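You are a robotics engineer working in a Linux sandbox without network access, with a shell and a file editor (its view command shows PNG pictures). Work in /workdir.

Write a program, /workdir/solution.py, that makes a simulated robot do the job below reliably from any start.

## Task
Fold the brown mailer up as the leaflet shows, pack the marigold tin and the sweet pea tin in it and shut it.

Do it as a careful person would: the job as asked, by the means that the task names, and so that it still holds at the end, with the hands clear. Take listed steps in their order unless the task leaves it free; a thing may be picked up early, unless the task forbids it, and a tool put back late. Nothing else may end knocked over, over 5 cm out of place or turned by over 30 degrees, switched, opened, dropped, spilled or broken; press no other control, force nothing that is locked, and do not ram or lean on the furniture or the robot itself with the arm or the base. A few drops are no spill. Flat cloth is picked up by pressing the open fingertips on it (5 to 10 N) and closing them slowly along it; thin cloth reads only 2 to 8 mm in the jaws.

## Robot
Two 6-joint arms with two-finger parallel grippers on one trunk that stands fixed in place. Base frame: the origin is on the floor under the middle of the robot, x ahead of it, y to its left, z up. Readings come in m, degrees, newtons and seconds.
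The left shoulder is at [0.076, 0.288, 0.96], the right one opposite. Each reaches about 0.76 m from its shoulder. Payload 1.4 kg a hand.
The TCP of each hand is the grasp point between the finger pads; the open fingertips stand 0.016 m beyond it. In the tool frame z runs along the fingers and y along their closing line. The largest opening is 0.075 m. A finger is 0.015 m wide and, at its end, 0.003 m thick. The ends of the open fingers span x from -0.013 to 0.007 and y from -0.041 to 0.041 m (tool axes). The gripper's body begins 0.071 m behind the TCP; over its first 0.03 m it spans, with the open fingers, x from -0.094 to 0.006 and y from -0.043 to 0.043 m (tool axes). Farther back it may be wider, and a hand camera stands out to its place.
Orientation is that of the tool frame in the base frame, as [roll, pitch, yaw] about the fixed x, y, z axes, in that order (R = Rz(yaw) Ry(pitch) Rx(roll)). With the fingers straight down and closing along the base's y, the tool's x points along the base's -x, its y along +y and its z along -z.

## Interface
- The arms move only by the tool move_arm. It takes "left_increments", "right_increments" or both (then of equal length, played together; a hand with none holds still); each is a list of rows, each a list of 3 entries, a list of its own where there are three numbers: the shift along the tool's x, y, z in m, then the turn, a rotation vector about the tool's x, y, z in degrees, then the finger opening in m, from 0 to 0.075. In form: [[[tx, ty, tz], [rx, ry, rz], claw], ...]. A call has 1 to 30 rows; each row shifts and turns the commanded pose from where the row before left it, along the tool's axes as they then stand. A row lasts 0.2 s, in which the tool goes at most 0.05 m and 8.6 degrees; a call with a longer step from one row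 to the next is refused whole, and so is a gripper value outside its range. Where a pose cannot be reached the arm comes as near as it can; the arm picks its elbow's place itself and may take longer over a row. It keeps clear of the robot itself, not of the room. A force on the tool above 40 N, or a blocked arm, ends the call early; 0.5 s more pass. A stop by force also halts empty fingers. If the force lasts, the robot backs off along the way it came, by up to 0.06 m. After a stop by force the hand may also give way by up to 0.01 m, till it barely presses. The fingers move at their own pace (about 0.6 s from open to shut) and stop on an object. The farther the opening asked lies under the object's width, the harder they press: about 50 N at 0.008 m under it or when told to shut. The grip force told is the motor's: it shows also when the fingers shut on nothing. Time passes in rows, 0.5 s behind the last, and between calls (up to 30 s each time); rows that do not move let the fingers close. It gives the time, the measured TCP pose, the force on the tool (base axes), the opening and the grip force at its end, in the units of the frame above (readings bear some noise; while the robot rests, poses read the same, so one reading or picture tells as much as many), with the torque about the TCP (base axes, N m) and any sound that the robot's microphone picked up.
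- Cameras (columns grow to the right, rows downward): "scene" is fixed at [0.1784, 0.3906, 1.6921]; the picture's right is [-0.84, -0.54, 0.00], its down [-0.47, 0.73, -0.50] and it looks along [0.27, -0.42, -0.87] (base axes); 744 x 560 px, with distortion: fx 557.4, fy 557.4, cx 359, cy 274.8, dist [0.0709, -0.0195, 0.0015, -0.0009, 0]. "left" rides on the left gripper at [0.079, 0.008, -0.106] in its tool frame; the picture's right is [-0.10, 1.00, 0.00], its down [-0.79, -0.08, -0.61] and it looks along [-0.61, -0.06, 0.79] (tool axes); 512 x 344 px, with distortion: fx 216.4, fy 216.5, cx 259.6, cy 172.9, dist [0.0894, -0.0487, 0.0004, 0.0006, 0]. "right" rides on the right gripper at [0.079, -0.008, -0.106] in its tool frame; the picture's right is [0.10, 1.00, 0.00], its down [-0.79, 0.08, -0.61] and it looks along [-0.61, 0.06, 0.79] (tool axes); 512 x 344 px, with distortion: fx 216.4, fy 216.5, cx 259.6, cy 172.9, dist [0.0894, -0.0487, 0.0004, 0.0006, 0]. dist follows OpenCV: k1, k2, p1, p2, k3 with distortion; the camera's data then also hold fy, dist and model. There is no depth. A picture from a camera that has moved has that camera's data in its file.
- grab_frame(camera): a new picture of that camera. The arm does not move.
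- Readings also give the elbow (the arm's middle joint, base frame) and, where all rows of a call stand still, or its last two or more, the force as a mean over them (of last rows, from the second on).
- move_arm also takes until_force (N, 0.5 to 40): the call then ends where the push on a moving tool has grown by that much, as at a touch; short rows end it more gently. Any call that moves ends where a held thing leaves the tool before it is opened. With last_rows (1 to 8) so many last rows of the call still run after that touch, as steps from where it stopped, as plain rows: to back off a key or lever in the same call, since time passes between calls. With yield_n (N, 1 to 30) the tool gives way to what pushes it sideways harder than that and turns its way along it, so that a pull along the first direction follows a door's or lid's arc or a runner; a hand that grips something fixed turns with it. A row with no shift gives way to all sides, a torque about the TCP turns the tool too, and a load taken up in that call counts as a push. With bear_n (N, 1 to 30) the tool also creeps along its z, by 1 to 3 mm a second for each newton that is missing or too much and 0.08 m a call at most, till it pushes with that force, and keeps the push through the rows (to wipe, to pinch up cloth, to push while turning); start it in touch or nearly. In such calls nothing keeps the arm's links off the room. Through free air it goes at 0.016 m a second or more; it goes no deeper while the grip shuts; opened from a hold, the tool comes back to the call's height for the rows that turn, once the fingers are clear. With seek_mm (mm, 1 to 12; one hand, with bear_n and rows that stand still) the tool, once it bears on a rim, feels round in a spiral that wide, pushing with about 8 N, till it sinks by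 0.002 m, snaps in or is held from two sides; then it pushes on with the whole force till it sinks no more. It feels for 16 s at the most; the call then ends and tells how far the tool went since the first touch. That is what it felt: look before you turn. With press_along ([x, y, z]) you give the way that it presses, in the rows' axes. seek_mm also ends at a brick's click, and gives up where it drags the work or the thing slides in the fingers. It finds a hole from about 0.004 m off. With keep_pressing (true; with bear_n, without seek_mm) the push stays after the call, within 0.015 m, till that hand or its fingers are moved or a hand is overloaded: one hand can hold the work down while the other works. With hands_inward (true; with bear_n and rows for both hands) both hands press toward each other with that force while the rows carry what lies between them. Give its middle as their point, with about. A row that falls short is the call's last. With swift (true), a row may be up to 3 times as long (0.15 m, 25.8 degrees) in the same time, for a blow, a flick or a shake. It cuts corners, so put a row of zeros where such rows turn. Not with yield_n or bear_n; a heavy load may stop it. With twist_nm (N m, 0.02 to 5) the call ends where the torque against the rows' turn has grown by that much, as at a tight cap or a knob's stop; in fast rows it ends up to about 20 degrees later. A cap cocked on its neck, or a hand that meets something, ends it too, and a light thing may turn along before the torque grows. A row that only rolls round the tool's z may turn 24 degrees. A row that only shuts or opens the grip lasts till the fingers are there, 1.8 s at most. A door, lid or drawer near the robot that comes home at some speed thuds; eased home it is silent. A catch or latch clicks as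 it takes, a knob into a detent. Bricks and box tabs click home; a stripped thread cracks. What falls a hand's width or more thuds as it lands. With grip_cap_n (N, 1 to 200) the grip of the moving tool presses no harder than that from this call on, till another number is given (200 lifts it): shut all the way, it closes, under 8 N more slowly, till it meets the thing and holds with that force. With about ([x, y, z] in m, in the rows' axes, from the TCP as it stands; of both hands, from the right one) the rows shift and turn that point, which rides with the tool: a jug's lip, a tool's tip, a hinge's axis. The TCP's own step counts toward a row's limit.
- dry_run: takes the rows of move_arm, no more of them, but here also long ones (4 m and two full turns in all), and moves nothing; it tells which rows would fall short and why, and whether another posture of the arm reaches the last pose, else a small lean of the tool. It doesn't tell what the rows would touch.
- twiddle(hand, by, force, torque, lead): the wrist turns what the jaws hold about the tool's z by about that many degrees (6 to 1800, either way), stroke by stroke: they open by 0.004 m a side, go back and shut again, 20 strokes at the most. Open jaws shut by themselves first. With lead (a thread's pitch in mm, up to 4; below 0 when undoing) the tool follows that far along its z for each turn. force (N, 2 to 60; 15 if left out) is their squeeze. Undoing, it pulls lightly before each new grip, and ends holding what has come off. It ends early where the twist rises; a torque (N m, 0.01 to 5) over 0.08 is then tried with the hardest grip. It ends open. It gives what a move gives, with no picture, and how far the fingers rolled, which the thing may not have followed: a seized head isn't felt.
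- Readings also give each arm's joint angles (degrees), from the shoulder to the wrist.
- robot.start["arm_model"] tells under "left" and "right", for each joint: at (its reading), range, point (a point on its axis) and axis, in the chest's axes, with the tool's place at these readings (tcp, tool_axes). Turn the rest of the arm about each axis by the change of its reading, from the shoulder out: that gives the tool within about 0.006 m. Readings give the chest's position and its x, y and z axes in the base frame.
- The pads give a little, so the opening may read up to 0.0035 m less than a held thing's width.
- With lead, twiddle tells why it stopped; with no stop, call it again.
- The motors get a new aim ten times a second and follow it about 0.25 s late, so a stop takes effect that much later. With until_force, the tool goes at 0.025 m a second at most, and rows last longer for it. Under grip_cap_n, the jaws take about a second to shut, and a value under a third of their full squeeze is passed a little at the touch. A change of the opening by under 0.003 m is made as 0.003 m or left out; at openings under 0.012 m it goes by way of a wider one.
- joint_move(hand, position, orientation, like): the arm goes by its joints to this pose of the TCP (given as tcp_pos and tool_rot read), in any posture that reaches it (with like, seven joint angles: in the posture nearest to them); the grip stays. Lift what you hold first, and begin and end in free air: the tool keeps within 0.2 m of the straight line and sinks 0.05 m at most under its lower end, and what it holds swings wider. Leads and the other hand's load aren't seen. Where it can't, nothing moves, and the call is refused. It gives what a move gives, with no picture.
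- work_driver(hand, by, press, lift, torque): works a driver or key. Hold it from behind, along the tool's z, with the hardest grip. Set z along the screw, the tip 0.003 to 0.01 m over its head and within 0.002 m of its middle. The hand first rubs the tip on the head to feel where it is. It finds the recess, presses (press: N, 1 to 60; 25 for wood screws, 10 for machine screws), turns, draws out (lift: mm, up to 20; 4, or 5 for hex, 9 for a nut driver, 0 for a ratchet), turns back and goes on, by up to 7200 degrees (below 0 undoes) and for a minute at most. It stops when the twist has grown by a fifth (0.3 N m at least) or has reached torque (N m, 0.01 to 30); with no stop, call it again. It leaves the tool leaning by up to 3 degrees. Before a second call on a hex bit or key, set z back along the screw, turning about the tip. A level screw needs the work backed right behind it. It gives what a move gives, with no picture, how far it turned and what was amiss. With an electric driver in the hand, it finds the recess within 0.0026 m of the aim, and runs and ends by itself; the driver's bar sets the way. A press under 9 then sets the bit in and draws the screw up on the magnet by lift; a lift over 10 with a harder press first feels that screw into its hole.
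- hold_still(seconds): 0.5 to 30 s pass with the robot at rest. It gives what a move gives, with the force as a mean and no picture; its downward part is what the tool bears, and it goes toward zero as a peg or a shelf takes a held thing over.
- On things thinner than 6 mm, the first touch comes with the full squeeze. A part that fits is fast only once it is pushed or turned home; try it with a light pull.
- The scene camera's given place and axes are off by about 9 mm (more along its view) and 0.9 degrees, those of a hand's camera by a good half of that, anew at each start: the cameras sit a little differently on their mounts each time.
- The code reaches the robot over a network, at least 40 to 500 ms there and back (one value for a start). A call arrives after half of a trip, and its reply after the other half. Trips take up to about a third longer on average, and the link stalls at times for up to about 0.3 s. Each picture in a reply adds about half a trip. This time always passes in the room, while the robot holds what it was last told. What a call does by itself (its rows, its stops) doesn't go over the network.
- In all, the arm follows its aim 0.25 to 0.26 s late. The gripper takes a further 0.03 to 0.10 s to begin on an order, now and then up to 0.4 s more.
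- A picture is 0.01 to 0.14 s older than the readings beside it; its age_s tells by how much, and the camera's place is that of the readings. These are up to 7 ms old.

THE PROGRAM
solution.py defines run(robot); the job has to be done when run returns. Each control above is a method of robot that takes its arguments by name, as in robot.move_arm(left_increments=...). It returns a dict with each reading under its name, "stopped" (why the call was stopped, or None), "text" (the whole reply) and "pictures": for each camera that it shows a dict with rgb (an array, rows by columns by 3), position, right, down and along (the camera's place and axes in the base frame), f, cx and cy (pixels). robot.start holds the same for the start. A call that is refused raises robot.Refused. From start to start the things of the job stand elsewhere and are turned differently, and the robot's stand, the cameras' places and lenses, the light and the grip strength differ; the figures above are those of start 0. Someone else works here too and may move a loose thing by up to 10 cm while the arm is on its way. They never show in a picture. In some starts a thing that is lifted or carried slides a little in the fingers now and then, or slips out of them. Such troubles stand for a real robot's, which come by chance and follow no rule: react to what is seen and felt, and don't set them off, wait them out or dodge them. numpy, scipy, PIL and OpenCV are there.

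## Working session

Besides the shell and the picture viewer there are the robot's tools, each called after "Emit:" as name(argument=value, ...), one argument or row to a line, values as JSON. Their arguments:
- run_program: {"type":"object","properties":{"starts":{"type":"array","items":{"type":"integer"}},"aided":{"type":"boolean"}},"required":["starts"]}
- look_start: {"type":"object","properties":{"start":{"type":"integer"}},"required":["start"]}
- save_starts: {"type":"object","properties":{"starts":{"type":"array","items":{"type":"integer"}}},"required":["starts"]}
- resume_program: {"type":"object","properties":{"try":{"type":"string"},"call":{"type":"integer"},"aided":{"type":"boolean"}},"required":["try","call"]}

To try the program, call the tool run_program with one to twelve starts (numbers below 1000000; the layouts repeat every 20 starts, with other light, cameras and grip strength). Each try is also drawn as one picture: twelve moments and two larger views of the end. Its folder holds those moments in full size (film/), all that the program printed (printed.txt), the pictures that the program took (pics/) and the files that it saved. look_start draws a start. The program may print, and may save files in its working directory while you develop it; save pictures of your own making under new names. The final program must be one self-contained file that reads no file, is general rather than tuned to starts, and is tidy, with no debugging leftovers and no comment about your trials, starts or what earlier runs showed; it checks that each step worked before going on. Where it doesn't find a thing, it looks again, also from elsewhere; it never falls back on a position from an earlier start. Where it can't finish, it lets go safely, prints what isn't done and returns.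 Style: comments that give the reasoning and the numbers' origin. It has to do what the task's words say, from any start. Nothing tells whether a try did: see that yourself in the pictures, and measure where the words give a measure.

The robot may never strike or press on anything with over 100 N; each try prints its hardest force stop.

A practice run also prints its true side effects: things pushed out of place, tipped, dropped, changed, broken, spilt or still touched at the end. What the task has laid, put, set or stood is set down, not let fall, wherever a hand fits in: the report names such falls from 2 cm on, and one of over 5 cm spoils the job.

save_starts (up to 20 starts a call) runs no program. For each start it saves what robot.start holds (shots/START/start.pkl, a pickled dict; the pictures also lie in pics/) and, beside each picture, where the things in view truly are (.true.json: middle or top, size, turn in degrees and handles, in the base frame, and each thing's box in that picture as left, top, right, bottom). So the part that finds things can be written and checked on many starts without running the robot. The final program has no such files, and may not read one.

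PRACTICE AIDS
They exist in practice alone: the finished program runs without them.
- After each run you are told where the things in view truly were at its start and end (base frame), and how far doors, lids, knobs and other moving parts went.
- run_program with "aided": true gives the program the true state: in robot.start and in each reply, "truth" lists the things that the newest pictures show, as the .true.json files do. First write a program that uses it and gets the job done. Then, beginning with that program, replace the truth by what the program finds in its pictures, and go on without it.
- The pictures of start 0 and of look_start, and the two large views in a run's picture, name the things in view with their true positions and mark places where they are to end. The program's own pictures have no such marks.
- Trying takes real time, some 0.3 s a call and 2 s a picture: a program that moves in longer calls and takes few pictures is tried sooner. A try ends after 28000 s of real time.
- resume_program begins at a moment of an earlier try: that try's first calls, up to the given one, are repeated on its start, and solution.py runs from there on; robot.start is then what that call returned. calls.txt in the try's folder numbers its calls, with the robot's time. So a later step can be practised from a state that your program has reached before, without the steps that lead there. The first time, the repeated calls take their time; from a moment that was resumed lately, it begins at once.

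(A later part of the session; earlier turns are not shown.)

Emit:
run_program(
  starts=[101,102,108,109,111,112,114,115,116,117,118,119],
)

```text
start 101: the program ran to its end; ended at 3749 s after 1381 calls; force stops 1, the hardest at 40 N; side effects: none; picture: runs/091_start101/film.png
truly, at the start (base frame, m): brown mailer middle [0.205, 0.174, 0.741], turned -76.0 degrees; marigold tin middle [0.243, -0.078, 0.764], turned -97.0 degrees; brown mailer inside top [0.209, 0.175, 0.742], turned -76.0 degrees; sweet pea tin middle [0.335, -0.082, 0.764], turned -88.0 degrees; brown mailer left lid wing middle [0.337, 0.306, 0.741], turned to 0.0 degrees (shut 90.0, open 0.0); brown mailer left back ear middle [0.255, 0.296, 0.741], turned to 0.0 degrees (shut 90.0, open 0.0); brown mailer tuck flap middle [0.431, 0.23, 0.741], turned to -0.0 degrees (shut 90.0, open 0.0); brown mailer lid middle [0.358, 0.212, 0.741], turned to -0.0 degrees (shut 90.0, open 0.0); brown mailer back wall middle [0.282, 0.193, 0.741], turned to -0.0 degrees (shut 90.0, open 0.0); brown mailer left wall top middle [0.172, 0.31, 0.741], turned to 0.0 degrees (shut 90.0, open 0.0); brown mailer left outer wall middle [0.178, 0.283, 0.741], turned to -0.0 degrees (shut 90.0, open 0.0); brown mailer left inner wall middle [0.165, 0.338, 0.741], turned to 0.0 degrees (shut 90.0, open 0.0); brown mailer right lid wing middle [0.383, 0.118, 0.741], turned to 0.0 degrees (shut 90.0, open 0.0); mailer leaflet middle [0.643, 0.206, 0.873], turned -107.0 degrees; brown mailer right back ear middle [0.306, 0.089, 0.741], turned to 0.0 degrees (shut 90.0, open 0.0); yellow t-shirt middle [0.61, -0.306, 0.768], its own corners (two of the hem, then the upper outer ends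) [[0.547, -0.288, 0.742], [0.576, -0.375, 0.742], [0.606, -0.402, 0.741], [0.566, -0.224, 0.741]], the middle of its top edge [0.71, -0.327, 0.742], 20% lying open
truly, at the end (base frame, m): brown mailer right front ear middle [0.315, 0.164, 0.766], turned to 89.5 degrees (shut 90.0, open 0.0); brown mailer right wall top middle [0.293, 0.142, 0.793], turned to 88.1 degrees (shut 90.0, open 0.0); brown mailer right outer wall middle [0.291, 0.144, 0.767], turned to 89.5 degrees (shut 90.0, open 0.0); brown mailer right lid wing middle [0.299, 0.137, 0.772], turned to 96.2 degrees (shut 90.0, open 0.0); yellow t-shirt middle [0.61, -0.306, 0.768], its own corners (two of the hem, then the upper outer ends) [[0.547, -0.288, 0.742], [0.576, -0.375, 0.742], [0.606, -0.402, 0.741], [0.566, -0.224, 0.741]], the middle of its top edge [0.71, -0.327, 0.742], 20% lying open
truly, parts that move: brown mailer left lid wing turns from 90 (shut) to 0 (open) degrees: 0 at the start, 0 to 172 on the way, 97 at the end; brown mailer left back ear turns from 90 (shut) to 0 (open) degrees: 0 at the start, -55.7 to 171.5 on the way, 89.5 at the end; brown mailer tuck flap turns from 90 (shut) to 0 (open) degrees: -0 at the start, -0 to 118.3 on the way, 88.1 at the end; brown mailer lid turns from 90 (shut) to 0 (open) degrees: -0 at the start, -54.7 to 91.4 on the way, 91.4 at the end; brown mailer back wall turns from 90 (shut) to 0 (open) degrees: -0 at the start, -0.1 to 158.2 on the way, 90.8 at the end; brown mailer left wall top turns from 90 (shut) to 0 (open) degrees: 0 at the start, 0 to 100.8 on the way, 87.9 at the end; brown mailer left outer wall turns from 90 (shut) to 0 (open) degrees: -0 at the start, -0.2 to 90.5 on the way, 89.5 at the end; brown mailer left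 inner wall turns from 90 (shut) to 0 (open) degrees: 0 at the start, -0.3 to 107.5 on the way, 91.6 at the end
DONE 1381 calls, cpu 549 again: {'prif': 2, 'rfw': 2, 'frfei': 2, 'rrf': 2} help 0

start 102: the program ran to its end; ended at 2673 s after 1003 calls; force stops 0; side effects: none; picture: runs/091_start102/film.png
truly, at the start (base frame, m): brown mailer middle [0.29, 0.258, 0.741], turned -86.0 degrees; marigold tin middle [0.412, -0.043, 0.764], turned 90.0 degrees; brown mailer inside top [0.294, 0.259, 0.742], turned -86.0 degrees; sweet pea tin middle [0.32, -0.05, 0.764], turned 99.0 degrees; brown mailer left back ear middle [0.36, 0.371, 0.741], turned to 0.0 degrees (shut 90.0, open 0.0); brown mailer left outer wall middle [0.282, 0.37, 0.741], turned to -0.0 degrees (shut 90.0, open 0.0); brown mailer left wall top middle [0.28, 0.398, 0.741], turned to 0.0 degrees (shut 90.0, open 0.0); brown mailer back wall middle [0.369, 0.264, 0.741], turned to -0.0 degrees (shut 90.0, open 0.0); brown mailer left inner wall middle [0.278, 0.426, 0.741], turned to 0.0 degrees (shut 90.0, open 0.0); brown mailer left lid wing middle [0.442, 0.367, 0.741], turned to 0.0 degrees (shut 90.0, open 0.0); brown mailer left front ear middle [0.204, 0.359, 0.741], turned to -0.0 degrees (shut 90.0, open 0.0); brown mailer lid middle [0.447, 0.27, 0.741], turned to -0.0 degrees (shut 90.0, open 0.0); brown mailer front wall middle [0.211, 0.253, 0.741], turned to 0.0 degrees (shut 90.0, open 0.0); brown mailer right back ear middle [0.375, 0.158, 0.741], turned to 0.0 degrees (shut 90.0, open 0.0); brown mailer right outer wall middle [0.298, 0.147, 0.741], turned to -0.0 degrees (shut 90.0, open 0.0); brown mailer tuck flap middle [0.522, 0.275, 0.741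], turned to -0.0 degrees (shut 90.0, open 0.0)
truly, at the end (base frame, m): brown mailer front wall middle [0.278, 0.175, 0.767], turned to 89.2 degrees (shut 90.0, open 0.0); brown mailer tuck flap middle [0.278, 0.173, 0.766], turned to 88.5 degrees (shut 90.0, open 0.0); brown mailer lid middle [0.277, 0.121, 0.791], turned to 91.0 degrees (shut 90.0, open 0.0); brown mailer left wall top middle [0.361, 0.121, 0.793], turned to 87.9 degrees (shut 90.0, open 0.0)
truly, parts that move: brown mailer left back ear turns from 90 (shut) to 0 (open) degrees: 0 at the start, -79.1 to 166.1 on the way, 89.5 at the end; brown mailer left outer wall turns from 90 (shut) to 0 (open) degrees: -0 at the start, -0.1 to 90.5 on the way, 89.5 at the end; brown mailer left wall top turns from 90 (shut) to 0 (open) degrees: 0 at the start, -0.3 to 103.1 on the way, 87.9 at the end; brown mailer back wall turns from 90 (shut) to 0 (open) degrees: -0 at the start, -0 to 164.3 on the way, 91.2 at the end; brown mailer left inner wall turns from 90 (shut) to 0 (open) degrees: 0 at the start, -0.4 to 98.1 on the way, 91.8 at the end; brown mailer left lid wing turns from 90 (shut) to 0 (open) degrees: 0 at the start, 0 to 172 on the way, 97.9 at the end; brown mailer left front ear turns from 90 (shut) to 0 (open) degrees: -0 at the start, -72.7 to 172 on the way, 89.5 at the end; brown mailer lid turns from 90 (shut) to 0 (open) degrees: -0 at the start, -52.7 to 91 on the way, 91 at the end
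DONE 1003 calls, cpu 348 again: {'prif': 2} help 0

start 108: the program ran to its end; ended at 3469 s after 1174 calls; force stops 0; side effects: none; picture: runs/091_start108/film.png
truly, at the start (base frame, m): brown mailer middle [0.313, 0.146, 0.741], turned -103.0 degrees; marigold tin middle [0.413, -0.23, 0.764], turned -54.0 degrees; brown mailer inside top [0.316, 0.146, 0.742], turned -103.0 degrees; sweet pea tin middle [0.484, -0.171, 0.764], turned -46.0 degrees; brown mailer back wall middle [0.39, 0.129, 0.741], turned to -0.0 degrees (shut 90.0, open 0.0); brown mailer left back ear middle [0.412, 0.233, 0.741], turned to 0.0 degrees (shut 90.0, open 0.0); brown mailer left outer wall middle [0.337, 0.256, 0.741], turned to -0.0 degrees (shut 90.0, open 0.0); brown mailer left wall top middle [0.344, 0.283, 0.741], turned to 0.0 degrees (shut 90.0, open 0.0); brown mailer lid middle [0.467, 0.112, 0.741], turned to -0.0 degrees (shut 90.0, open 0.0); brown mailer front wall middle [0.235, 0.164, 0.741], turned to 0.0 degrees (shut 90.0, open 0.0); brown mailer left lid wing middle [0.49, 0.205, 0.741], turned to 0.0 degrees (shut 90.0, open 0.0); brown mailer right back ear middle [0.365, 0.025, 0.741], turned to 0.0 degrees (shut 90.0, open 0.0); brown mailer left front ear middle [0.26, 0.268, 0.741], turned to -0.0 degrees (shut 90.0, open 0.0); brown mailer left inner wall middle [0.35, 0.31, 0.741], turned to 0.0 degrees (shut 90.0, open 0.0); brown mailer right outer wall middle [0.288, 0.037, 0.741], turned to -0.0 degrees (shut 90.0, open 0.0); brown mailer right lid wing middle [0.447, 0.017, 0.741], turned to 0.0 degrees (shut 90.0, open 0.0)
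truly, at the end (base frame, m): brown mailer middle [0.378, 0.106, 0.741], turned 56.0 degrees; marigold tin middle [0.413, -0.23, 0.764], turned -54.0 degrees; brown mailer inside top [0.375, 0.109, 0.742], turned 56.0 degrees; sweet pea tin middle [0.484, -0.171, 0.764], turned -46.0 degrees; brown mailer right lid wing middle [0.378, 0.223, 0.847], turned to 0.1 degrees (shut 90.0, open 0.0); brown mailer right inner wall middle [0.471, 0.246, 0.748], turned to 13.3 degrees (shut 90.0, open 0.0); brown mailer tuck flap middle [0.32, 0.145, 0.919], turned to 15.9 degrees (shut 90.0, open 0.0); brown mailer right back ear middle [0.399, 0.196, 0.767], turned to 83.0 degrees (shut 90.0, open 0.0); brown mailer right wall top middle [0.456, 0.223, 0.741], turned to 0.1 degrees (shut 90.0, open 0.0); brown mailer lid middle [0.324, 0.142, 0.845], turned to -4.0 degrees (shut 90.0, open 0.0); brown mailer right outer wall middle [0.44, 0.2, 0.741], turned to 0.5 degrees (shut 90.0, open 0.0); brown mailer right front ear middle [0.452, 0.16, 0.767], turned to 83.2 degrees (shut 90.0, open 0.0); brown mailer back wall middle [0.332, 0.137, 0.767], turned to 85.7 degrees (shut 90.0, open 0.0); seed tin board middle [0.449, -0.2, 0.745], turned -50.0 degrees
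truly, parts that move: brown mailer back wall turns from 90 (shut) to 0 (open) degrees: -0 at the start, -0 to 162.4 on the way, 85.7 at the end; brown mailer left back ear turns from 90 (shut) to 0 (open) degrees: 0 at the start, -72.4 to 162.3 on the way, 87 at the end; brown mailer left outer wall turns from 90 (shut) to 0 (open) degrees: -0 at the start, -0.1 to 90.6 on the way, 52.1 at the end; brown mailer left wall top turns from 90 (shut) to 0 (open) degrees: 0 at the start, -0.5 to 61.1 on the way, 34.5 at the end; brown mailer lid turns from 90 (shut) to 0 (open) degrees: -0 at the start, -23.4 to 22.5 on the way, -4 at the end; brown mailer front wall turns from 90 (shut) to 0 (open) degrees: 0 at the start, 0 to 163 on the way, 87.1 at the end; brown mailer left lid wing turns from 90 (shut) to 0 (open) degrees: 0 at the start, 0 to 0.1 on the way, 0.1 at the end; brown mailer right back ear turns from 90 (shut) to 0 (open) degrees: 0 at the start, -72.4 to 156.2 on the way, 83 at the end
STOP 8 attempts to roll the left flap in have failed 1174 calls, cpu 401 again: {'plif': 2, 'prif': 2, 'ptf': 2, 'sbw': 3, 'sfw': 2, 'rlfi': 8} help 0

start 109: the program ran to its end; ended at 2914 s after 1103 calls; force stops 1, the hardest at 40 N; side effects: none; picture: runs/091_start109/film.png
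truly, at the start (base frame, m): brown mailer middle [0.31, 0.165, 0.741], turned -95.0 degrees; marigold tin middle [0.437, -0.232, 0.764], turned 49.0 degrees; brown mailer inside top [0.314, 0.165, 0.742], turned -95.0 degrees; sweet pea tin middle [0.363, -0.178, 0.764], turned 58.0 degrees; brown mailer right outer wall middle [0.301, 0.053, 0.741], turned to -0.0 degrees (shut 90.0, open 0.0); brown mailer back wall middle [0.39, 0.159, 0.741], turned to -0.0 degrees (shut 90.0, open 0.0); brown mailer front wall middle [0.231, 0.171, 0.741], turned to 0.0 degrees (shut 90.0, open 0.0); brown mailer right back ear middle [0.379, 0.052, 0.741], turned to 0.0 degrees (shut 90.0, open 0.0); brown mailer right wall top middle [0.299, 0.025, 0.741], turned to 0.0 degrees (shut 90.0, open 0.0); brown mailer right front ear middle [0.224, 0.065, 0.741], turned to -0.0 degrees (shut 90.0, open 0.0); brown mailer right inner wall middle [0.297, -0.003, 0.741], turned to 0.0 degrees (shut 90.0, open 0.0); brown mailer left outer wall middle [0.319, 0.277, 0.741], turned to -0.0 degrees (shut 90.0, open 0.0); brown mailer lid middle [0.468, 0.152, 0.741], turned to -0.0 degrees (shut 90.0, open 0.0); brown mailer left back ear middle [0.397, 0.265, 0.741], turned to 0.0 degrees (shut 90.0, open 0.0); brown mailer right lid wing middle [0.462, 0.056, 0.741], turned to 0.0 degrees (shut 90.0, open 0.0); brown mailer left front ear middle [0.241, 0.278, 0.741], turned to -0.0 degrees (shut 90.0, open 0.0)
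truly, at the end (base frame, m): seed tin board middle [0.4, -0.205, 0.745], turned 53.0 degrees; new plum jam jar middle [0.63, 0.83, 0.896], turned -10.0 degrees
truly, parts that move: brown mailer right outer wall turns from 90 (shut) to 0 (open) degrees: -0 at the start, -0.1 to 90.5 on the way, 89.5 at the end; brown mailer back wall turns from 90 (shut) to 0 (open) degrees: -0 at the start, -0 to 162.6 on the way, 91.4 at the end; brown mailer front wall turns from 90 (shut) to 0 (open) degrees: 0 at the start, 0 to 162.5 on the way, 89.1 at the end; brown mailer right back ear turns from 90 (shut) to 0 (open) degrees: 0 at the start, -72.2 to 158.2 on the way, 89.5 at the end; brown mailer right wall top turns from 90 (shut) to 0 (open) degrees: 0 at the start, -0.4 to 100.8 on the way, 88.3 at the end; brown mailer right front ear turns from 90 (shut) to 0 (open) degrees: -0 at the start, -71.8 to 162.1 on the way, 89.5 at the end; brown mailer right inner wall turns from 90 (shut) to 0 (open) degrees: 0 at the start, -0.5 to 102.1 on the way, 91.7 at the end; brown mailer left outer wall turns from 90 (shut) to 0 (open) degrees: -0 at the start, -0.1 to 90.5 on the way, 89.5 at the end
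DONE 1103 calls, cpu 362 again: {'plif': 2, 'prif': 3, 'pff': 2, 'flfei': 2, 'sbw': 2} help 0

start 111: the program ran to its end; ended at 2591 s after 926 calls; force stops 0; side effects: none; picture: runs/091_start111/film.png
truly, at the start (base frame, m): brown mailer middle [0.338, 0.143, 0.741], turned -93.0 degrees; marigold tin middle [0.408, -0.251, 0.764], turned -54.0 degrees; brown mailer inside top [0.342, 0.143, 0.742], turned -93.0 degrees; sweet pea tin middle [0.478, -0.191, 0.764], turned -45.0 degrees; brown mailer front wall middle [0.259, 0.147, 0.741], turned to 0.0 degrees (shut 90.0, open 0.0); brown mailer right front ear middle [0.255, 0.04, 0.741], turned to -0.0 degrees (shut 90.0, open 0.0); brown mailer right outer wall middle [0.333, 0.031, 0.741], turned to -0.0 degrees (shut 90.0, open 0.0); brown mailer right wall top middle [0.331, 0.003, 0.741], turned to 0.0 degrees (shut 90.0, open 0.0); brown mailer right inner wall middle [0.33, -0.025, 0.741], turned to 0.0 degrees (shut 90.0, open 0.0); brown mailer left front ear middle [0.265, 0.253, 0.741], turned to -0.0 degrees (shut 90.0, open 0.0); brown mailer back wall middle [0.417, 0.139, 0.741], turned to -0.0 degrees (shut 90.0, open 0.0); brown mailer right back ear middle [0.411, 0.033, 0.741], turned to 0.0 degrees (shut 90.0, open 0.0); brown mailer left outer wall middle [0.343, 0.255, 0.741], turned to -0.0 degrees (shut 90.0, open 0.0); brown mailer left wall top middle [0.345, 0.283, 0.741], turned to 0.0 degrees (shut 90.0, open 0.0); brown mailer left back ear middle [0.421, 0.246, 0.741], turned to 0.0 degrees (shut 90.0, open 0.0); brown mailer left inner wall middle [0.346, 0.311, 0.741], turned to 0.0 degrees (shut 90.0, open 0.0)
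truly, at the end (base frame, m): brown mailer left wall top middle [0.291, 0.162, 0.793], turned to 87.7 degrees (shut 90.0, open 0.0); brown mailer left outer wall middle [0.29, 0.164, 0.767], turned to 89.5 degrees (shut 90.0, open 0.0); brown mailer left inner wall middle [0.291, 0.16, 0.768], turned to 92.0 degrees (shut 90.0, open 0.0); brown mailer left lid wing middle [0.292, 0.153, 0.772], turned to 97.2 degrees (shut 90.0, open 0.0); seed tin board middle [0.443, -0.221, 0.745], turned -49.0 degrees
truly, parts that move: brown mailer front wall turns from 90 (shut) to 0 (open) degrees: 0 at the start, 0 to 162.6 on the way, 89.2 at the end; brown mailer right front ear turns from 90 (shut) to 0 (open) degrees: -0 at the start, -72.5 to 160.4 on the way, 89.5 at the end; brown mailer right outer wall turns from 90 (shut) to 0 (open) degrees: -0 at the start, -0.1 to 90.5 on the way, 89.5 at the end; brown mailer right wall top turns from 90 (shut) to 0 (open) degrees: 0 at the start, 0 to 103.7 on the way, 88 at the end; brown mailer right inner wall turns from 90 (shut) to 0 (open) degrees: 0 at the start, -0.3 to 97.6 on the way, 91.9 at the end; brown mailer left front ear turns from 90 (shut) to 0 (open) degrees: -0 at the start, -72.5 to 159.7 on the way, 89.5 at the end; brown mailer back wall turns from 90 (shut) to 0 (open) degrees: -0 at the start, -0.1 to 163.1 on the way, 91.2 at the end; brown mailer right back ear turns from 90 (shut) to 0 (open) degrees: 0 at the start, -73 to 157.5 on the way, 89.5 at the end
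DONE 926 calls, cpu 330 again: {'frw': 2} help 0

start 112: the program ran to its end; ended at 3094 s after 1046 calls; force stops 1, the hardest at 40 N; side effects: none; picture: runs/091_start112/film.png
truly, at the start (base frame, m): brown mailer middle [0.324, -0.018, 0.741], turned -109.0 degrees; marigold tin middle [0.374, -0.239, 0.764], turned -141.0 degrees; brown mailer inside top [0.328, -0.019, 0.742], turned -109.0 degrees; sweet pea tin middle [0.437, -0.306, 0.764], turned -133.0 degrees; brown mailer front wall middle [0.249, 0.008, 0.741], turned to 0.0 degrees (shut 90.0, open 0.0); brown mailer left front ear middle [0.286, 0.108, 0.741], turned to -0.0 degrees (shut 90.0, open 0.0); brown mailer left outer wall middle [0.361, 0.088, 0.741], turned to -0.0 degrees (shut 90.0, open 0.0); brown mailer left wall top middle [0.37, 0.114, 0.741], turned to 0.0 degrees (shut 90.0, open 0.0); brown mailer right front ear middle [0.215, -0.093, 0.741], turned to -0.0 degrees (shut 90.0, open 0.0); brown mailer back wall middle [0.399, -0.044, 0.741], turned to -0.0 degrees (shut 90.0, open 0.0); brown mailer right outer wall middle [0.287, -0.124, 0.741], turned to -0.0 degrees (shut 90.0, open 0.0); brown mailer left inner wall middle [0.379, 0.141, 0.741], turned to 0.0 degrees (shut 90.0, open 0.0); seed tin board middle [0.406, -0.272, 0.745], turned -137.0 degrees; brown mailer left back ear middle [0.433, 0.057, 0.741], turned to 0.0 degrees (shut 90.0, open 0.0); brown mailer right wall top middle [0.277, -0.15, 0.741], turned to 0.0 degrees (shut 90.0, open 0.0); brown mailer right inner wall middle [0.268, -0.177, 0.741], turned to 0.0 degrees (shut 90.0, open 0.0)
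truly, at the end (base frame, m): seed tin board middle [0.406, -0.272, 0.745], turned -137.0 degrees; yellow t-shirt middle [0.66, -0.456, 0.768], its own corners (two of the hem, then the upper outer ends) [[0.597, -0.438, 0.742], [0.625, -0.525, 0.742], [0.656, -0.552, 0.741], [0.616, -0.374, 0.741]], the middle of its top edge [0.759, -0.477, 0.742], 20% lying open; brown mailer right wall top middle [0.261, 0.153, 0.793], turned to 87.9 degrees (shut 90.0, open 0.0); brown mailer right outer wall middle [0.259, 0.154, 0.767], turned to 89.5 degrees (shut 90.0, open 0.0); brown mailer right lid wing middle [0.268, 0.147, 0.772], turned to 98.9 degrees (shut 90.0, open 0.0); brown mailer front wall middle [0.358, 0.132, 0.767], turned to 89.6 degrees (shut 90.0, open 0.0); brown mailer tuck flap middle [0.357, 0.13, 0.766], turned to 88.0 degrees (shut 90.0, open 0.0)
truly, parts that move: brown mailer front wall turns from 90 (shut) to 0 (open) degrees: 0 at the start, 0 to 163.6 on the way, 89.6 at the end; brown mailer left front ear turns from 90 (shut) to 0 (open) degrees: -0 at the start, -39.1 to 162.3 on the way, 89.5 at the end; brown mailer left outer wall turns from 90 (shut) to 0 (open) degrees: -0 at the start, -0.1 to 90.5 on the way, 89.5 at the end; brown mailer left wall top turns from 90 (shut) to 0 (open) degrees: 0 at the start, 0 to 103.3 on the way, 88.2 at the end; brown mailer right front ear turns from 90 (shut) to 0 (open) degrees: -0 at the start, -75.8 to 164.7 on the way, 89.5 at the end; brown mailer back wall turns from 90 (shut) to 0 (open) degrees: -0 at the start, -0 to 162.9 on the way, 90.8 at the end; brown mailer right outer wall turns from 90 (shut) to 0 (open) degrees: -0 at the start, -0.1 to 90.5 on the way, 89.5 at the end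; brown mailer left inner wall turns from 90 (shut) to 0 (open) degrees: 0 at the start, -0.4 to 107.7 on the way, 91.3 at the end
DONE 1046 calls, cpu 391 again: {'plif': 2, 'rfw': 2, 'flw': 3, 'frw': 2} help 0

start 114: the program ran to its end; ended at 315 s after 110 calls; force stops 0; side effects: none; picture: runs/091_start114/film.png
truly, at the start (base frame, m): brown mailer middle [0.327, 0.211, 0.741], turned -87.0 degrees; marigold tin middle [0.34, -0.239, 0.764], turned -46.0 degrees; brown mailer inside top [0.331, 0.211, 0.742], turned -87.0 degrees; sweet pea tin middle [0.402, -0.171, 0.764], turned -38.0 degrees; brown mailer right inner wall middle [0.334, 0.043, 0.741], turned to 0.0 degrees (shut 90.0, open 0.0); seed tin board middle [0.371, -0.205, 0.745], turned -42.0 degrees; brown mailer right front ear middle [0.254, 0.101, 0.741], turned to -0.0 degrees (shut 90.0, open 0.0); brown mailer right outer wall middle [0.332, 0.099, 0.741], turned to -0.0 degrees (shut 90.0, open 0.0); brown mailer front wall middle [0.247, 0.208, 0.741], turned to 0.0 degrees (shut 90.0, open 0.0); brown mailer right wall top middle [0.333, 0.071, 0.741], turned to 0.0 degrees (shut 90.0, open 0.0); brown mailer right back ear middle [0.409, 0.108, 0.741], turned to 0.0 degrees (shut 90.0, open 0.0); brown mailer back wall middle [0.406, 0.215, 0.741], turned to -0.0 degrees (shut 90.0, open 0.0); brown mailer left front ear middle [0.244, 0.314, 0.741], turned to -0.0 degrees (shut 90.0, open 0.0); brown mailer left outer wall middle [0.321, 0.323, 0.741], turned to -0.0 degrees (shut 90.0, open 0.0); brown mailer right lid wing middle [0.491, 0.122, 0.741], turned to 0.0 degrees (shut 90.0, open 0.0); brown mailer lid middle [0.484, 0.219, 0.741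], turned to -0.0 degrees (shut 90.0, open 0.0)
truly, at the end (base frame, m): brown mailer middle [0.327, 0.211, 0.741], turned -87.0 degrees; marigold tin middle [0.34, -0.239, 0.764], turned -46.0 degrees; brown mailer inside top [0.331, 0.211, 0.742], turned -87.0 degrees; sweet pea tin middle [0.402, -0.171, 0.764], turned -38.0 degrees; brown mailer left inner wall middle [0.319, 0.379, 0.741], turned to 0.0 degrees (shut 90.0, open 0.0); brown mailer left wall top middle [0.32, 0.351, 0.741], turned to 0.0 degrees (shut 90.0, open 0.0); brown mailer left outer wall middle [0.321, 0.323, 0.741], turned to -0.0 degrees (shut 90.0, open 0.0); brown mailer left front ear middle [0.244, 0.314, 0.741], turned to -0.0 degrees (shut 90.0, open 0.0); brown mailer left back ear middle [0.399, 0.321, 0.741], turned to 0.0 degrees (shut 90.0, open 0.0); brown mailer left lid wing middle [0.482, 0.315, 0.741], turned to 0.0 degrees (shut 90.0, open 0.0); seed tin board middle [0.371, -0.205, 0.745], turned -42.0 degrees; brown mailer front wall middle [0.247, 0.208, 0.741], turned to 0.0 degrees (shut 90.0, open 0.0); brown mailer back wall middle [0.406, 0.215, 0.741], turned to -0.0 degrees (shut 90.0, open 0.0); brown mailer lid middle [0.484, 0.219, 0.741], turned to -0.0 degrees (shut 90.0, open 0.0); yellow t-shirt middle [0.66, -0.356, 0.768], its own corners (two of the hem, then the upper outer ends) [[0.597, -0.338, 0.742], [0.626, -0.425, 0.742], [0.656, -0.452, 0.741], [0.616, -0.274, 0.741]], the middle of its top edge [0.76, -0.377, 0.742], 20% lying open
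truly, parts that move: brown mailer right inner wall turns from 90 (shut) to 0 (open) degrees: 0 at the start, 0 to 0 on the way, 0 at the end; brown mailer right front ear turns from 90 (shut) to 0 (open) degrees: -0 at the start, -0 to -0 on the way, -0 at the end; brown mailer right outer wall turns from 90 (shut) to 0 (open) degrees: -0 at the start, -0 to -0 on the way, -0 at the end; brown mailer front wall turns from 90 (shut) to 0 (open) degrees: 0 at the start, 0 to 0 on the way, 0 at the end; brown mailer right wall top turns from 90 (shut) to 0 (open) degrees: 0 at the start, 0 to 0 on the way, 0 at the end; brown mailer right back ear turns from 90 (shut) to 0 (open) degrees: 0 at the start, 0 to 0 on the way, 0 at the end; brown mailer back wall turns from 90 (shut) to 0 (open) degrees: -0 at the start, -0 to -0 on the way, -0 at the end; brown mailer left front ear turns from 90 (shut) to 0 (open) degrees: -0 at the start, -0 to -0 on the way, -0 at the end
STOP the left hand cannot reach the mailer 110 calls, cpu 20 again: {} help 0

start 115: the program ran to its end; ended at 3399 s after 1308 calls; force stops 0; side effects: none; picture: runs/091_start115/film.png
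truly, at the start (base frame, m): brown mailer middle [0.392, 0.082, 0.741], turned -122.0 degrees; marigold tin middle [0.423, -0.194, 0.764], turned -116.0 degrees; brown mailer inside top [0.395, 0.08, 0.742], turned -122.0 degrees; sweet pea tin middle [0.508, -0.228, 0.764], turned -108.0 degrees; brown mailer front wall middle [0.325, 0.125, 0.741], turned to 0.0 degrees (shut 90.0, open 0.0); brown mailer right front ear middle [0.269, 0.034, 0.741], turned to -0.0 degrees (shut 90.0, open 0.0); brown mailer right outer wall middle [0.332, -0.012, 0.741], turned to -0.0 degrees (shut 90.0, open 0.0); brown mailer right wall top middle [0.317, -0.036, 0.741], turned to 0.0 degrees (shut 90.0, open 0.0); brown mailer back wall middle [0.459, 0.04, 0.741], turned to -0.0 degrees (shut 90.0, open 0.0); brown mailer left front ear middle [0.383, 0.214, 0.741], turned to -0.0 degrees (shut 90.0, open 0.0); brown mailer right inner wall middle [0.302, -0.06, 0.741], turned to 0.0 degrees (shut 90.0, open 0.0); brown mailer left outer wall middle [0.452, 0.177, 0.741], turned to -0.0 degrees (shut 90.0, open 0.0); brown mailer right back ear middle [0.401, -0.049, 0.741], turned to 0.0 degrees (shut 90.0, open 0.0); brown mailer left wall top middle [0.467, 0.201, 0.741], turned to 0.0 degrees (shut 90.0, open 0.0); brown mailer left back ear middle [0.515, 0.131, 0.741], turned to 0.0 degrees (shut 90.0, open 0.0); brown mailer left inner wall middle [0.482, 0.224, 0.741], turned to 0.0 degrees (shut 90.0, open 0.0)
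truly, at the end (base frame, m): seed tin board middle [0.466, -0.211, 0.745], turned -112.0 degrees; new plum jam jar middle [0.68, 0.78, 0.896], turned -10.0 degrees
truly, parts that move: brown mailer front wall turns from 90 (shut) to 0 (open) degrees: 0 at the start, 0 to 163.1 on the way, 89.4 at the end; brown mailer right front ear turns from 90 (shut) to 0 (open) degrees: -0 at the start, -72.5 to 161.7 on the way, 89.5 at the end; brown mailer right outer wall turns from 90 (shut) to 0 (open) degrees: -0 at the start, -0 to 90.5 on the way, 89.5 at the end; brown mailer right wall top turns from 90 (shut) to 0 (open) degrees: 0 at the start, -0.4 to 103.3 on the way, 88.6 at the end; brown mailer back wall turns from 90 (shut) to 0 (open) degrees: -0 at the start, -0.1 to 162.9 on the way, 90.8 at the end; brown mailer left front ear turns from 90 (shut) to 0 (open) degrees: -0 at the start, -72.5 to 165.5 on the way, 89.5 at the end; brown mailer right inner wall turns from 90 (shut) to 0 (open) degrees: 0 at the start, -0.4 to 97.1 on the way, 91.3 at the end; brown mailer left outer wall turns from 90 (shut) to 0 (open) degrees: -0 at the start, -0.1 to 90.5 on the way, 89.5 at the end
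DONE 1308 calls, cpu 417 again: {'ptf': 2, 'rbw': 2, 'rfw': 2, 'frbei': 2, 'frfei': 2, 'frw': 2} help 0

start 116: the program ran to its end; ended at 2702 s after 1037 calls; force stops 1, the hardest at 40 N; side effects: none; picture: runs/091_start116/film.png
truly, at the start (base frame, m): brown mailer middle [0.371, 0.231, 0.741], turned -61.0 degrees; marigold tin middle [0.487, -0.13, 0.764], turned 95.0 degrees; brown mailer inside top [0.374, 0.233, 0.742], turned -61.0 degrees; sweet pea tin middle [0.396, -0.144, 0.764], turned 103.0 degrees; brown mailer front wall middle [0.301, 0.193, 0.741], turned to 0.0 degrees (shut 90.0, open 0.0); brown mailer right front ear middle [0.354, 0.1, 0.741], turned to -0.0 degrees (shut 90.0, open 0.0); brown mailer left front ear middle [0.251, 0.287, 0.741], turned to -0.0 degrees (shut 90.0, open 0.0); brown mailer right outer wall middle [0.425, 0.133, 0.741], turned to -0.0 degrees (shut 90.0, open 0.0); brown mailer left outer wall middle [0.317, 0.329, 0.741], turned to -0.0 degrees (shut 90.0, open 0.0); brown mailer right wall top middle [0.438, 0.109, 0.741], turned to 0.0 degrees (shut 90.0, open 0.0); brown mailer left wall top middle [0.303, 0.354, 0.741], turned to 0.0 degrees (shut 90.0, open 0.0); brown mailer back wall middle [0.44, 0.27, 0.741], turned to -0.0 degrees (shut 90.0, open 0.0); brown mailer right inner wall middle [0.452, 0.084, 0.741], turned to 0.0 degrees (shut 90.0, open 0.0); brown mailer right back ear middle [0.49, 0.176, 0.741], turned to 0.0 degrees (shut 90.0, open 0.0); brown mailer left inner wall middle [0.289, 0.379, 0.741], turned to 0.0 degrees (shut 90.0, open 0.0); brown mailer left back ear middle [0.387, 0.362, 0.741], turned to 0.0 degrees (shut 90.0, open 0.0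)
truly, at the end (base frame, m): brown mailer middle [0.342, 0.088, 0.741], turned 152.0 degrees; brown mailer right front ear middle [0.282, 0.154, 0.766], turned to 89.5 degrees (shut 90.0, open 0.0); seed tin board middle [0.442, -0.137, 0.745], turned 99.0 degrees; brown mailer right wall top middle [0.268, 0.127, 0.793], turned to 88.4 degrees (shut 90.0, open 0.0)
truly, parts that move: brown mailer front wall turns from 90 (shut) to 0 (open) degrees: 0 at the start, 0 to 162.2 on the way, 89.4 at the end; brown mailer right front ear turns from 90 (shut) to 0 (open) degrees: -0 at the start, -70.6 to 156.4 on the way, 89.5 at the end; brown mailer left front ear turns from 90 (shut) to 0 (open) degrees: -0 at the start, -70.6 to 164.7 on the way, 89.5 at the end; brown mailer right outer wall turns from 90 (shut) to 0 (open) degrees: -0 at the start, -0.1 to 90.5 on the way, 89.5 at the end; brown mailer left outer wall turns from 90 (shut) to 0 (open) degrees: -0 at the start, -0.1 to 91.3 on the way, 89.5 at the end; brown mailer right wall top turns from 90 (shut) to 0 (open) degrees: 0 at the start, 0 to 100.3 on the way, 88.4 at the end; brown mailer left wall top turns from 90 (shut) to 0 (open) degrees: 0 at the start, 0 to 101.4 on the way, 87.8 at the end; brown mailer back wall turns from 90 (shut) to 0 (open) degrees: -0 at the start, -0 to 162.9 on the way, 91 at the end
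DONE 1037 calls, cpu 331 again: {'prif': 2, 'sbw': 2} help 0

start 117: the program ran to its end; ended at 2934 s after 1076 calls; force stops 0; side effects: none; picture: runs/091_start117/film.png
truly, at the start (base frame, m): brown mailer middle [0.356, 0.076, 0.741], turned -77.0 degrees; marigold tin middle [0.4, -0.254, 0.764], turned -82.0 degrees; brown mailer inside top [0.36, 0.076, 0.742], turned -77.0 degrees; sweet pea tin middle [0.49, -0.235, 0.764], turned -74.0 degrees; brown mailer front wall middle [0.279, 0.058, 0.741], turned to 0.0 degrees (shut 90.0, open 0.0); brown mailer right inner wall middle [0.394, -0.088, 0.741], turned to 0.0 degrees (shut 90.0, open 0.0); brown mailer left front ear middle [0.256, 0.162, 0.741], turned to -0.0 degrees (shut 90.0, open 0.0); brown mailer left outer wall middle [0.331, 0.185, 0.741], turned to -0.0 degrees (shut 90.0, open 0.0); seed tin board middle [0.445, -0.244, 0.745], turned -78.0 degrees; brown mailer right wall top middle [0.388, -0.061, 0.741], turned to 0.0 degrees (shut 90.0, open 0.0); brown mailer back wall middle [0.434, 0.094, 0.741], turned to -0.0 degrees (shut 90.0, open 0.0); brown mailer left wall top middle [0.324, 0.212, 0.741], turned to 0.0 degrees (shut 90.0, open 0.0); brown mailer right front ear middle [0.304, -0.046, 0.741], turned to -0.0 degrees (shut 90.0, open 0.0); brown mailer left back ear middle [0.408, 0.197, 0.741], turned to 0.0 degrees (shut 90.0, open 0.0); brown mailer right outer wall middle [0.381, -0.034, 0.741], turned to -0.0 degrees (shut 90.0, open 0.0); brown mailer left inner wall middle [0.318, 0.239, 0.741], turned to 0.0 degrees (shut 90.0, open 0.0)
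truly, at the end (base frame, m): brown mailer middle [0.432, 0.127, 0.741], turned -100.0 degrees; marigold tin middle [0.4, -0.254, 0.764], turned -82.0 degrees; brown mailer inside top [0.436, 0.126, 0.742], turned -100.0 degrees; sweet pea tin middle [0.49, -0.235, 0.764], turned -74.0 degrees; seed tin board middle [0.445, -0.244, 0.745], turned -78.0 degrees; brown mailer left wall top middle [0.454, 0.243, 0.784], turned to 32.8 degrees (shut 90.0, open 0.0); brown mailer left inner wall middle [0.449, 0.22, 0.797], turned to 72.1 degrees (shut 90.0, open 0.0); brown mailer left front ear middle [0.417, 0.215, 0.766], turned to 87.5 degrees (shut 90.0, open 0.0); brown mailer left outer wall middle [0.451, 0.227, 0.762], turned to 52.0 degrees (shut 90.0, open 0.0); brown mailer left lid wing middle [0.508, 0.211, 0.847], turned to -0.0 degrees (shut 90.0, open 0.0)
truly, parts that move: brown mailer front wall turns from 90 (shut) to 0 (open) degrees: 0 at the start, 0 to 162.2 on the way, 88.7 at the end; brown mailer right inner wall turns from 90 (shut) to 0 (open) degrees: 0 at the start, -0.3 to 32.7 on the way, 10.2 at the end; brown mailer left front ear turns from 90 (shut) to 0 (open) degrees: -0 at the start, -70.8 to 164.7 on the way, 87.5 at the end; brown mailer left outer wall turns from 90 (shut) to 0 (open) degrees: -0 at the start, -0.1 to 90.9 on the way, 52 at the end; brown mailer right wall top turns from 90 (shut) to 0 (open) degrees: 0 at the start, 0 to 7.3 on the way, 0.5 at the end; brown mailer back wall turns from 90 (shut) to 0 (open) degrees: -0 at the start, -0.1 to 162.9 on the way, 86.8 at the end; brown mailer left wall top turns from 90 (shut) to 0 (open) degrees: 0 at the start, -0.6 to 58 on the way, 32.8 at the end; brown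 mailer right front ear turns from 90 (shut) to 0 (open) degrees: -0 at the start, -70.8 to 159.5 on the way, 83.5 at the end
STOP 8 attempts to roll the left flap in have failed 1076 calls, cpu 384 again: {'plif': 2, 'sbw': 3, 'rlfi': 8} help 0

start 118: the program ran to its end; ended at 2491 s after 944 calls; force stops 1, the hardest at 40 N; side effects: none; picture: runs/091_start118/film.png
truly, at the start (base frame, m): brown mailer middle [0.259, 0.19, 0.741], turned -73.0 degrees; marigold tin middle [0.341, -0.149, 0.764], turned -130.0 degrees; brown mailer inside top [0.262, 0.191, 0.742], turned -73.0 degrees; sweet pea tin middle [0.415, -0.204, 0.764], turned -122.0 degrees; brown mailer back wall middle [0.335, 0.212, 0.741], turned to -0.0 degrees (shut 90.0, open 0.0); brown mailer right back ear middle [0.364, 0.11, 0.741], turned to 0.0 degrees (shut 90.0, open 0.0); brown mailer lid middle [0.41, 0.235, 0.741], turned to -0.0 degrees (shut 90.0, open 0.0); brown mailer right lid wing middle [0.439, 0.143, 0.741], turned to 0.0 degrees (shut 90.0, open 0.0); brown mailer right outer wall middle [0.291, 0.082, 0.741], turned to -0.0 degrees (shut 90.0, open 0.0); brown mailer right wall top middle [0.299, 0.055, 0.741], turned to 0.0 degrees (shut 90.0, open 0.0); brown mailer left back ear middle [0.303, 0.314, 0.741], turned to 0.0 degrees (shut 90.0, open 0.0); brown mailer tuck flap middle [0.482, 0.256, 0.741], turned to -0.0 degrees (shut 90.0, open 0.0); brown mailer left lid wing middle [0.384, 0.328, 0.741], turned to 0.0 degrees (shut 90.0, open 0.0); brown mailer right inner wall middle [0.307, 0.028, 0.741], turned to 0.0 degrees (shut 90.0, open 0.0); brown mailer front wall middle [0.183, 0.167, 0.741], turned to 0.0 degrees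 (shut 90.0, open 0.0); brown mailer left outer wall middle [0.227, 0.297, 0.741], turned to -0.0 degrees (shut 90.0, open 0.0)
truly, at the end (base frame, m): brown mailer left wall top middle [0.307, 0.136, 0.793], turned to 88.0 degrees (shut 90.0, open 0.0); seed tin board middle [0.378, -0.176, 0.745], turned -126.0 degrees; brown mailer left outer wall middle [0.307, 0.138, 0.767], turned to 89.5 degrees (shut 90.0, open 0.0); brown mailer left lid wing middle [0.308, 0.127, 0.772], turned to 95.7 degrees (shut 90.0, open 0.0)
truly, parts that move: brown mailer back wall turns from 90 (shut) to 0 (open) degrees: -0 at the start, -0.1 to 164.2 on the way, 91.1 at the end; brown mailer right back ear turns from 90 (shut) to 0 (open) degrees: 0 at the start, -78.2 to 162.2 on the way, 89.5 at the end; brown mailer lid turns from 90 (shut) to 0 (open) degrees: -0 at the start, -49.3 to 91.2 on the way, 91.2 at the end; brown mailer right lid wing turns from 90 (shut) to 0 (open) degrees: 0 at the start, 0 to 172 on the way, 96.5 at the end; brown mailer right outer wall turns from 90 (shut) to 0 (open) degrees: -0 at the start, -0.1 to 90.5 on the way, 89.5 at the end; brown mailer right wall top turns from 90 (shut) to 0 (open) degrees: 0 at the start, 0 to 103 on the way, 88.5 at the end; brown mailer left back ear turns from 90 (shut) to 0 (open) degrees: 0 at the start, -78.2 to 164.2 on the way, 89.5 at the end; brown mailer tuck flap turns from 90 (shut) to 0 (open) degrees: -0 at the start, -0 to 119.9 on the way, 88.3 at the end
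DONE 944 calls, cpu 319 again: {'prif': 2} help 0

start 119: the program ran to its end; ended at 3788 s after 1407 calls; force stops 0; side effects: none; picture: runs/091_start119/film.png
truly, at the start (base frame, m): brown mailer middle [0.475, 0.219, 0.741], turned -94.0 degrees; marigold tin middle [0.554, -0.193, 0.764], turned -7.0 degrees; brown mailer inside top [0.479, 0.218, 0.742], turned -94.0 degrees; sweet pea tin middle [0.559, -0.102, 0.764], turned 1.0 degrees; brown mailer front wall middle [0.396, 0.225, 0.741], turned to 0.0 degrees (shut 90.0, open 0.0); brown mailer right front ear middle [0.389, 0.118, 0.741], turned to -0.0 degrees (shut 90.0, open 0.0); brown mailer right outer wall middle [0.466, 0.107, 0.741], turned to -0.0 degrees (shut 90.0, open 0.0); brown mailer left front ear middle [0.405, 0.331, 0.741], turned to -0.0 degrees (shut 90.0, open 0.0); brown mailer right wall top middle [0.464, 0.079, 0.741], turned to 0.0 degrees (shut 90.0, open 0.0); brown mailer right inner wall middle [0.462, 0.051, 0.741], turned to 0.0 degrees (shut 90.0, open 0.0); brown mailer left outer wall middle [0.483, 0.33, 0.741], turned to -0.0 degrees (shut 90.0, open 0.0); brown mailer back wall middle [0.554, 0.213, 0.741], turned to -0.0 degrees (shut 90.0, open 0.0); brown mailer right back ear middle [0.544, 0.106, 0.741], turned to 0.0 degrees (shut 90.0, open 0.0); brown mailer left wall top middle [0.485, 0.358, 0.741], turned to 0.0 degrees (shut 90.0, open 0.0); brown mailer left inner wall middle [0.488, 0.386, 0.741], turned to 0.0 degrees (shut 90.0, open 0.0); brown mailer left back ear middle [0.561, 0.319, 0.741], turned to 0.0 degrees (shut 90.0, open 0.0)
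truly, at the end (base frame, m): brown mailer middle [0.459, 0.081, 0.741], turned 178.0 degrees; brown mailer front wall middle [0.461, 0.134, 0.767], turned to 89.4 degrees (shut 90.0, open 0.0); brown mailer right front ear middle [0.377, 0.114, 0.766], turned to 89.5 degrees (shut 90.0, open 0.0); brown mailer tuck flap middle [0.461, 0.132, 0.766], turned to 88.3 degrees (shut 90.0, open 0.0)
truly, parts that move: brown mailer front wall turns from 90 (shut) to 0 (open) degrees: 0 at the start, 0 to 162.2 on the way, 89.4 at the end; brown mailer right front ear turns from 90 (shut) to 0 (open) degrees: -0 at the start, -70.8 to 161.9 on the way, 89.5 at the end; brown mailer right outer wall turns from 90 (shut) to 0 (open) degrees: -0 at the start, -0.1 to 90.5 on the way, 89.5 at the end; brown mailer left front ear turns from 90 (shut) to 0 (open) degrees: -0 at the start, -70.8 to 165.9 on the way, 89.5 at the end; brown mailer right wall top turns from 90 (shut) to 0 (open) degrees: 0 at the start, -0.4 to 102.5 on the way, 88.6 at the end; brown mailer right inner wall turns from 90 (shut) to 0 (open) degrees: 0 at the start, -0.3 to 103.5 on the way, 91.6 at the end; brown mailer left outer wall turns from 90 (shut) to 0 (open) degrees: -0 at the start, -0.1 to 91.3 on the way, 89.5 at the end; brown mailer back wall turns from 90 (shut) to 0 (open) degrees: -0 at the start, -0 to 146.7 on the way, 91 at the end
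DONE 1407 calls, cpu 487 again: {'pff': 2, 'rfw': 2, 'frfei': 2, 'sbw': 6, 'frw': 2} help 0
```

```bash
cd /workdir; for s in 108 117; do echo == $s; tail -n 22 runs/091_start$s/story.txt | cut -c1-330; done; echo == 114; cat runs/091_start114/story.txt runs/091_start114/out.txt; grep -h "sbw\|sfw" runs/091_start119/story.txt | cut -c1-200
```

```text
== 108
237 ptf ;l 0 ;16 0.95 t=18
260 rbw ;to 325,90,0 ;l 0 ;19 0.94 ;to 325,90,0 ;l 0 ;22 0.86 slid39 ;l 10 ;25 0.79 b=90 l=-5 rbe=-37 lbe=-39
331 rfw ;r 0 ;28 0.89 f=88 rfe=-36 lfe=-36
358 flbei ;to 350,90,-90 ;l 0 ;30 0.86 ;l 0 ;33 0.81 b=84 lbe=88
400 flfei ;to 325,90,-120 ;l 0 ;35 0.76 ;l 0 ;38 0.76 f=80 rw=-9 lfe=90
437 frbei ;to 300,90,-90 ;r 0 ;40 0.83 f=86 rw=-0 ;r 5 ;43 0.80 b=70 rbe=84
479 frfei ;to 300,90,90 ;r 40 ;45 0.80 ;to 300,90,90 ;l 0 ;47 0.82 ;l 0 ;50 0.84 f=76 rfe=84 lbe=84
533 sbw ;to 325,60,-120 ;l 0 ;52 0.78 f=90 ;l 48 ;54 0.76 b=91 lbe=88
567 rlf ;to 325,90,-120 ;l 10 ;56 0.82 ;l 30 ;59 0.86 lo=45 lt=13
608 rlfi ;l 24 ;62 0.77 ri=18 lo=50 lt=39 li=65
651 rlfi ;l 24 ;! the left arm stopped: row 16 (row 16: the arm would meet the robot's body;short by 0.005 m and 1.0 degrees) ['roll_flap', 'play', 'move'] ;65 0.85 f=81 b=86 lt=26 li=77
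695 sfw ;to 425,120,-105 ;r 30 ;67 0.83 f=89 ;l 20 ;69 0.86 lt=31 li=72
726 sbw ;l 48 ;71 0.78 b=91
743 rlfi ;l 24 ;74 0.85 ri=14
793 rlfi ;to 400,30,-120 ;l 0 ;76 0.83 ;l 24 ;79 0.82 li=79
854 rlfi ;to 350,-30,-120 ;r 0 ;81 0.84 ;l 24 ;84 0.81 lfe=86 lt=36 li=69
916 rlfi ;to 350,30,-105 ;r 0 ;86 0.82 b=86 lfe=92 ;l 24 ;! the left arm stopped: row 3 (row 3: the arm would meet the robot's body;short by 0.006 m and 1.0 degrees) ['roll_flap', 'play', 'move'] ;89 0.81 f=82
967 sfw ;to 425,120,-105 ;l 0 ;91 0.80 f=90 ;l 20 ;93 0.86 lfe=86
999 sbw ;to 375,60,-105 ;l 0 ;95 0.81 lfe=92 ;r 48 ;97 0.75 b=91
1033 rlfi ;to 425,90,45 ;l 0 ;99 0.86 ;to 425,90,45 ;l 0 ;101 0.88 ri=21 lt=31 ;r 30 ;104 0.86 b=87 t=14 ri=15 lt=38
1111 rlfi ;to 375,120,60 ;l 0 ;106 0.89 t=18 ;r 18 ;109 0.87 lt=31 li=75
STOP 8 attempts to roll the left flap in have failed
== 117
158 pff ;to 375,90,0 ;l 0 ;8 0.92 slid13 ;l 0 ;10 0.88 f=11
199 ptf ;l 18 ;12 0.93 t=14
224 rbw ;to 400,30,15 ;l 0 ;15 0.90 slid53 ;l 10 ;18 0.79 b=89 rbe=-37 lbe=-38
277 rfw ;r 0 ;21 0.86 f=88 rfe=-34 lfe=-36
308 flbei ;to 375,30,-75 ;l 0 ;23 0.90 lbe=-34 ;l 5 ;26 0.83 b=82 lbe=88
350 flfei ;to 375,60,-120 ;l 0 ;28 0.81 ;l 0 ;31 0.80 f=80 lfe=89
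393 frbei ;to 375,30,-105 ;l 0 ;33 0.86 f=89 rbe=-29 ;r 5 ;36 0.82 b=69 rbe=84
436 frfei ;to 350,150,105 ;l 0 ;38 0.83 ;to 350,150,105 ;l 0 ;40 0.82 ;l 0 ;43 0.84 f=74 rfe=85
487 sbw ;to 375,90,-90 ;l 0 ;45 0.79 f=89 ;to 375,90,-90 ;l 0 ;47 0.83 ;l 48 ;49 0.86 b=90
533 rlf ;l 24 ;52 0.83 lo=45 lt=4 li=23
559 rlfi ;l 24 ;55 0.86 lo=52 lt=37 li=69
604 rlfi ;l 30 ;! the left arm stopped: row 3 (row 3: the arm would meet the robot's body;short by 0.005 m and 1.0 degrees) ['roll_flap', 'play', 'move'] ;58 0.86 lfe=84 slid14
638 rlfi ;to 400,30,-105 ;l 0 ;60 0.87 ;l 30 ;63 0.87
705 rlfi ;to 450,0,-120 ;l 0 ;65 0.85 lfe=88 ;l 24 ;68 0.83
766 rlfi ;to 375,0,-135 ;l 0 ;70 0.83 b=84 lt=33 ;l 30 ;73 0.85 lt=37
826 sbw ;l 48 ;75 0.80 b=89 rfe=76
841 sfw ;l 24 ;77 0.85 t=23 rfe=82
858 rlfi ;to 450,60,-90 ;l 0 ;79 0.86 t=15 ;l 24 ;82 0.87
918 rlfi ;to 425,60,45 ;l 10 ;84 0.89 b=84 ;r 30 ;87 0.81 lt=30 li=74
980 sbw ;to 375,90,-90 ;l 10 ;89 0.86 ;l 48 ;91 0.87 b=90
1014 rlfi ;to 450,120,-105 ;l 0 ;93 0.85 li=79 ;l 30 ;96 0.86
STOP 8 attempts to roll the left flap in have failed
== 114

STOP the left hand cannot reach the mailer
Looking again: the left hand cannot reach the mailer.
Looking again: the left hand cannot reach the mailer.
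Looking again: the left hand cannot reach the mailer.
573 sbw ;to 450,90,-105 ;l 0 ;57 0.85 f=89 ;l 48 ;59 0.81 b=83 rfe=71
660 sbw ;to 475,120,15 ;l 0 ;68 0.84 f=90 b=78 rw=-1 ;to 475,120,15 ;l 10 ;70 0.87 ;r 48 ;72 0.86 b=84 slid19
706 sbw ;to 450,90,-105 ;l 30 ;74 0.83 ;l 48 ;76 0.82 rfe=83
737 sbw ;to 450,90,-105 ;l 10 ;78 0.82 ;l 48 ;80 0.84 l=4 rfe=76 slid14
770 sbw ;to 425,150,-90 ;l 0 ;82 0.85 ;l 48 ;84 0.85 lfe=81
829 sfw ;r 24 ;89 0.86 f=89 rfe=88
844 sbw ;to 450,30,-120 ;l 0 ;91 0.79 ;l 48 ;93 0.79
```

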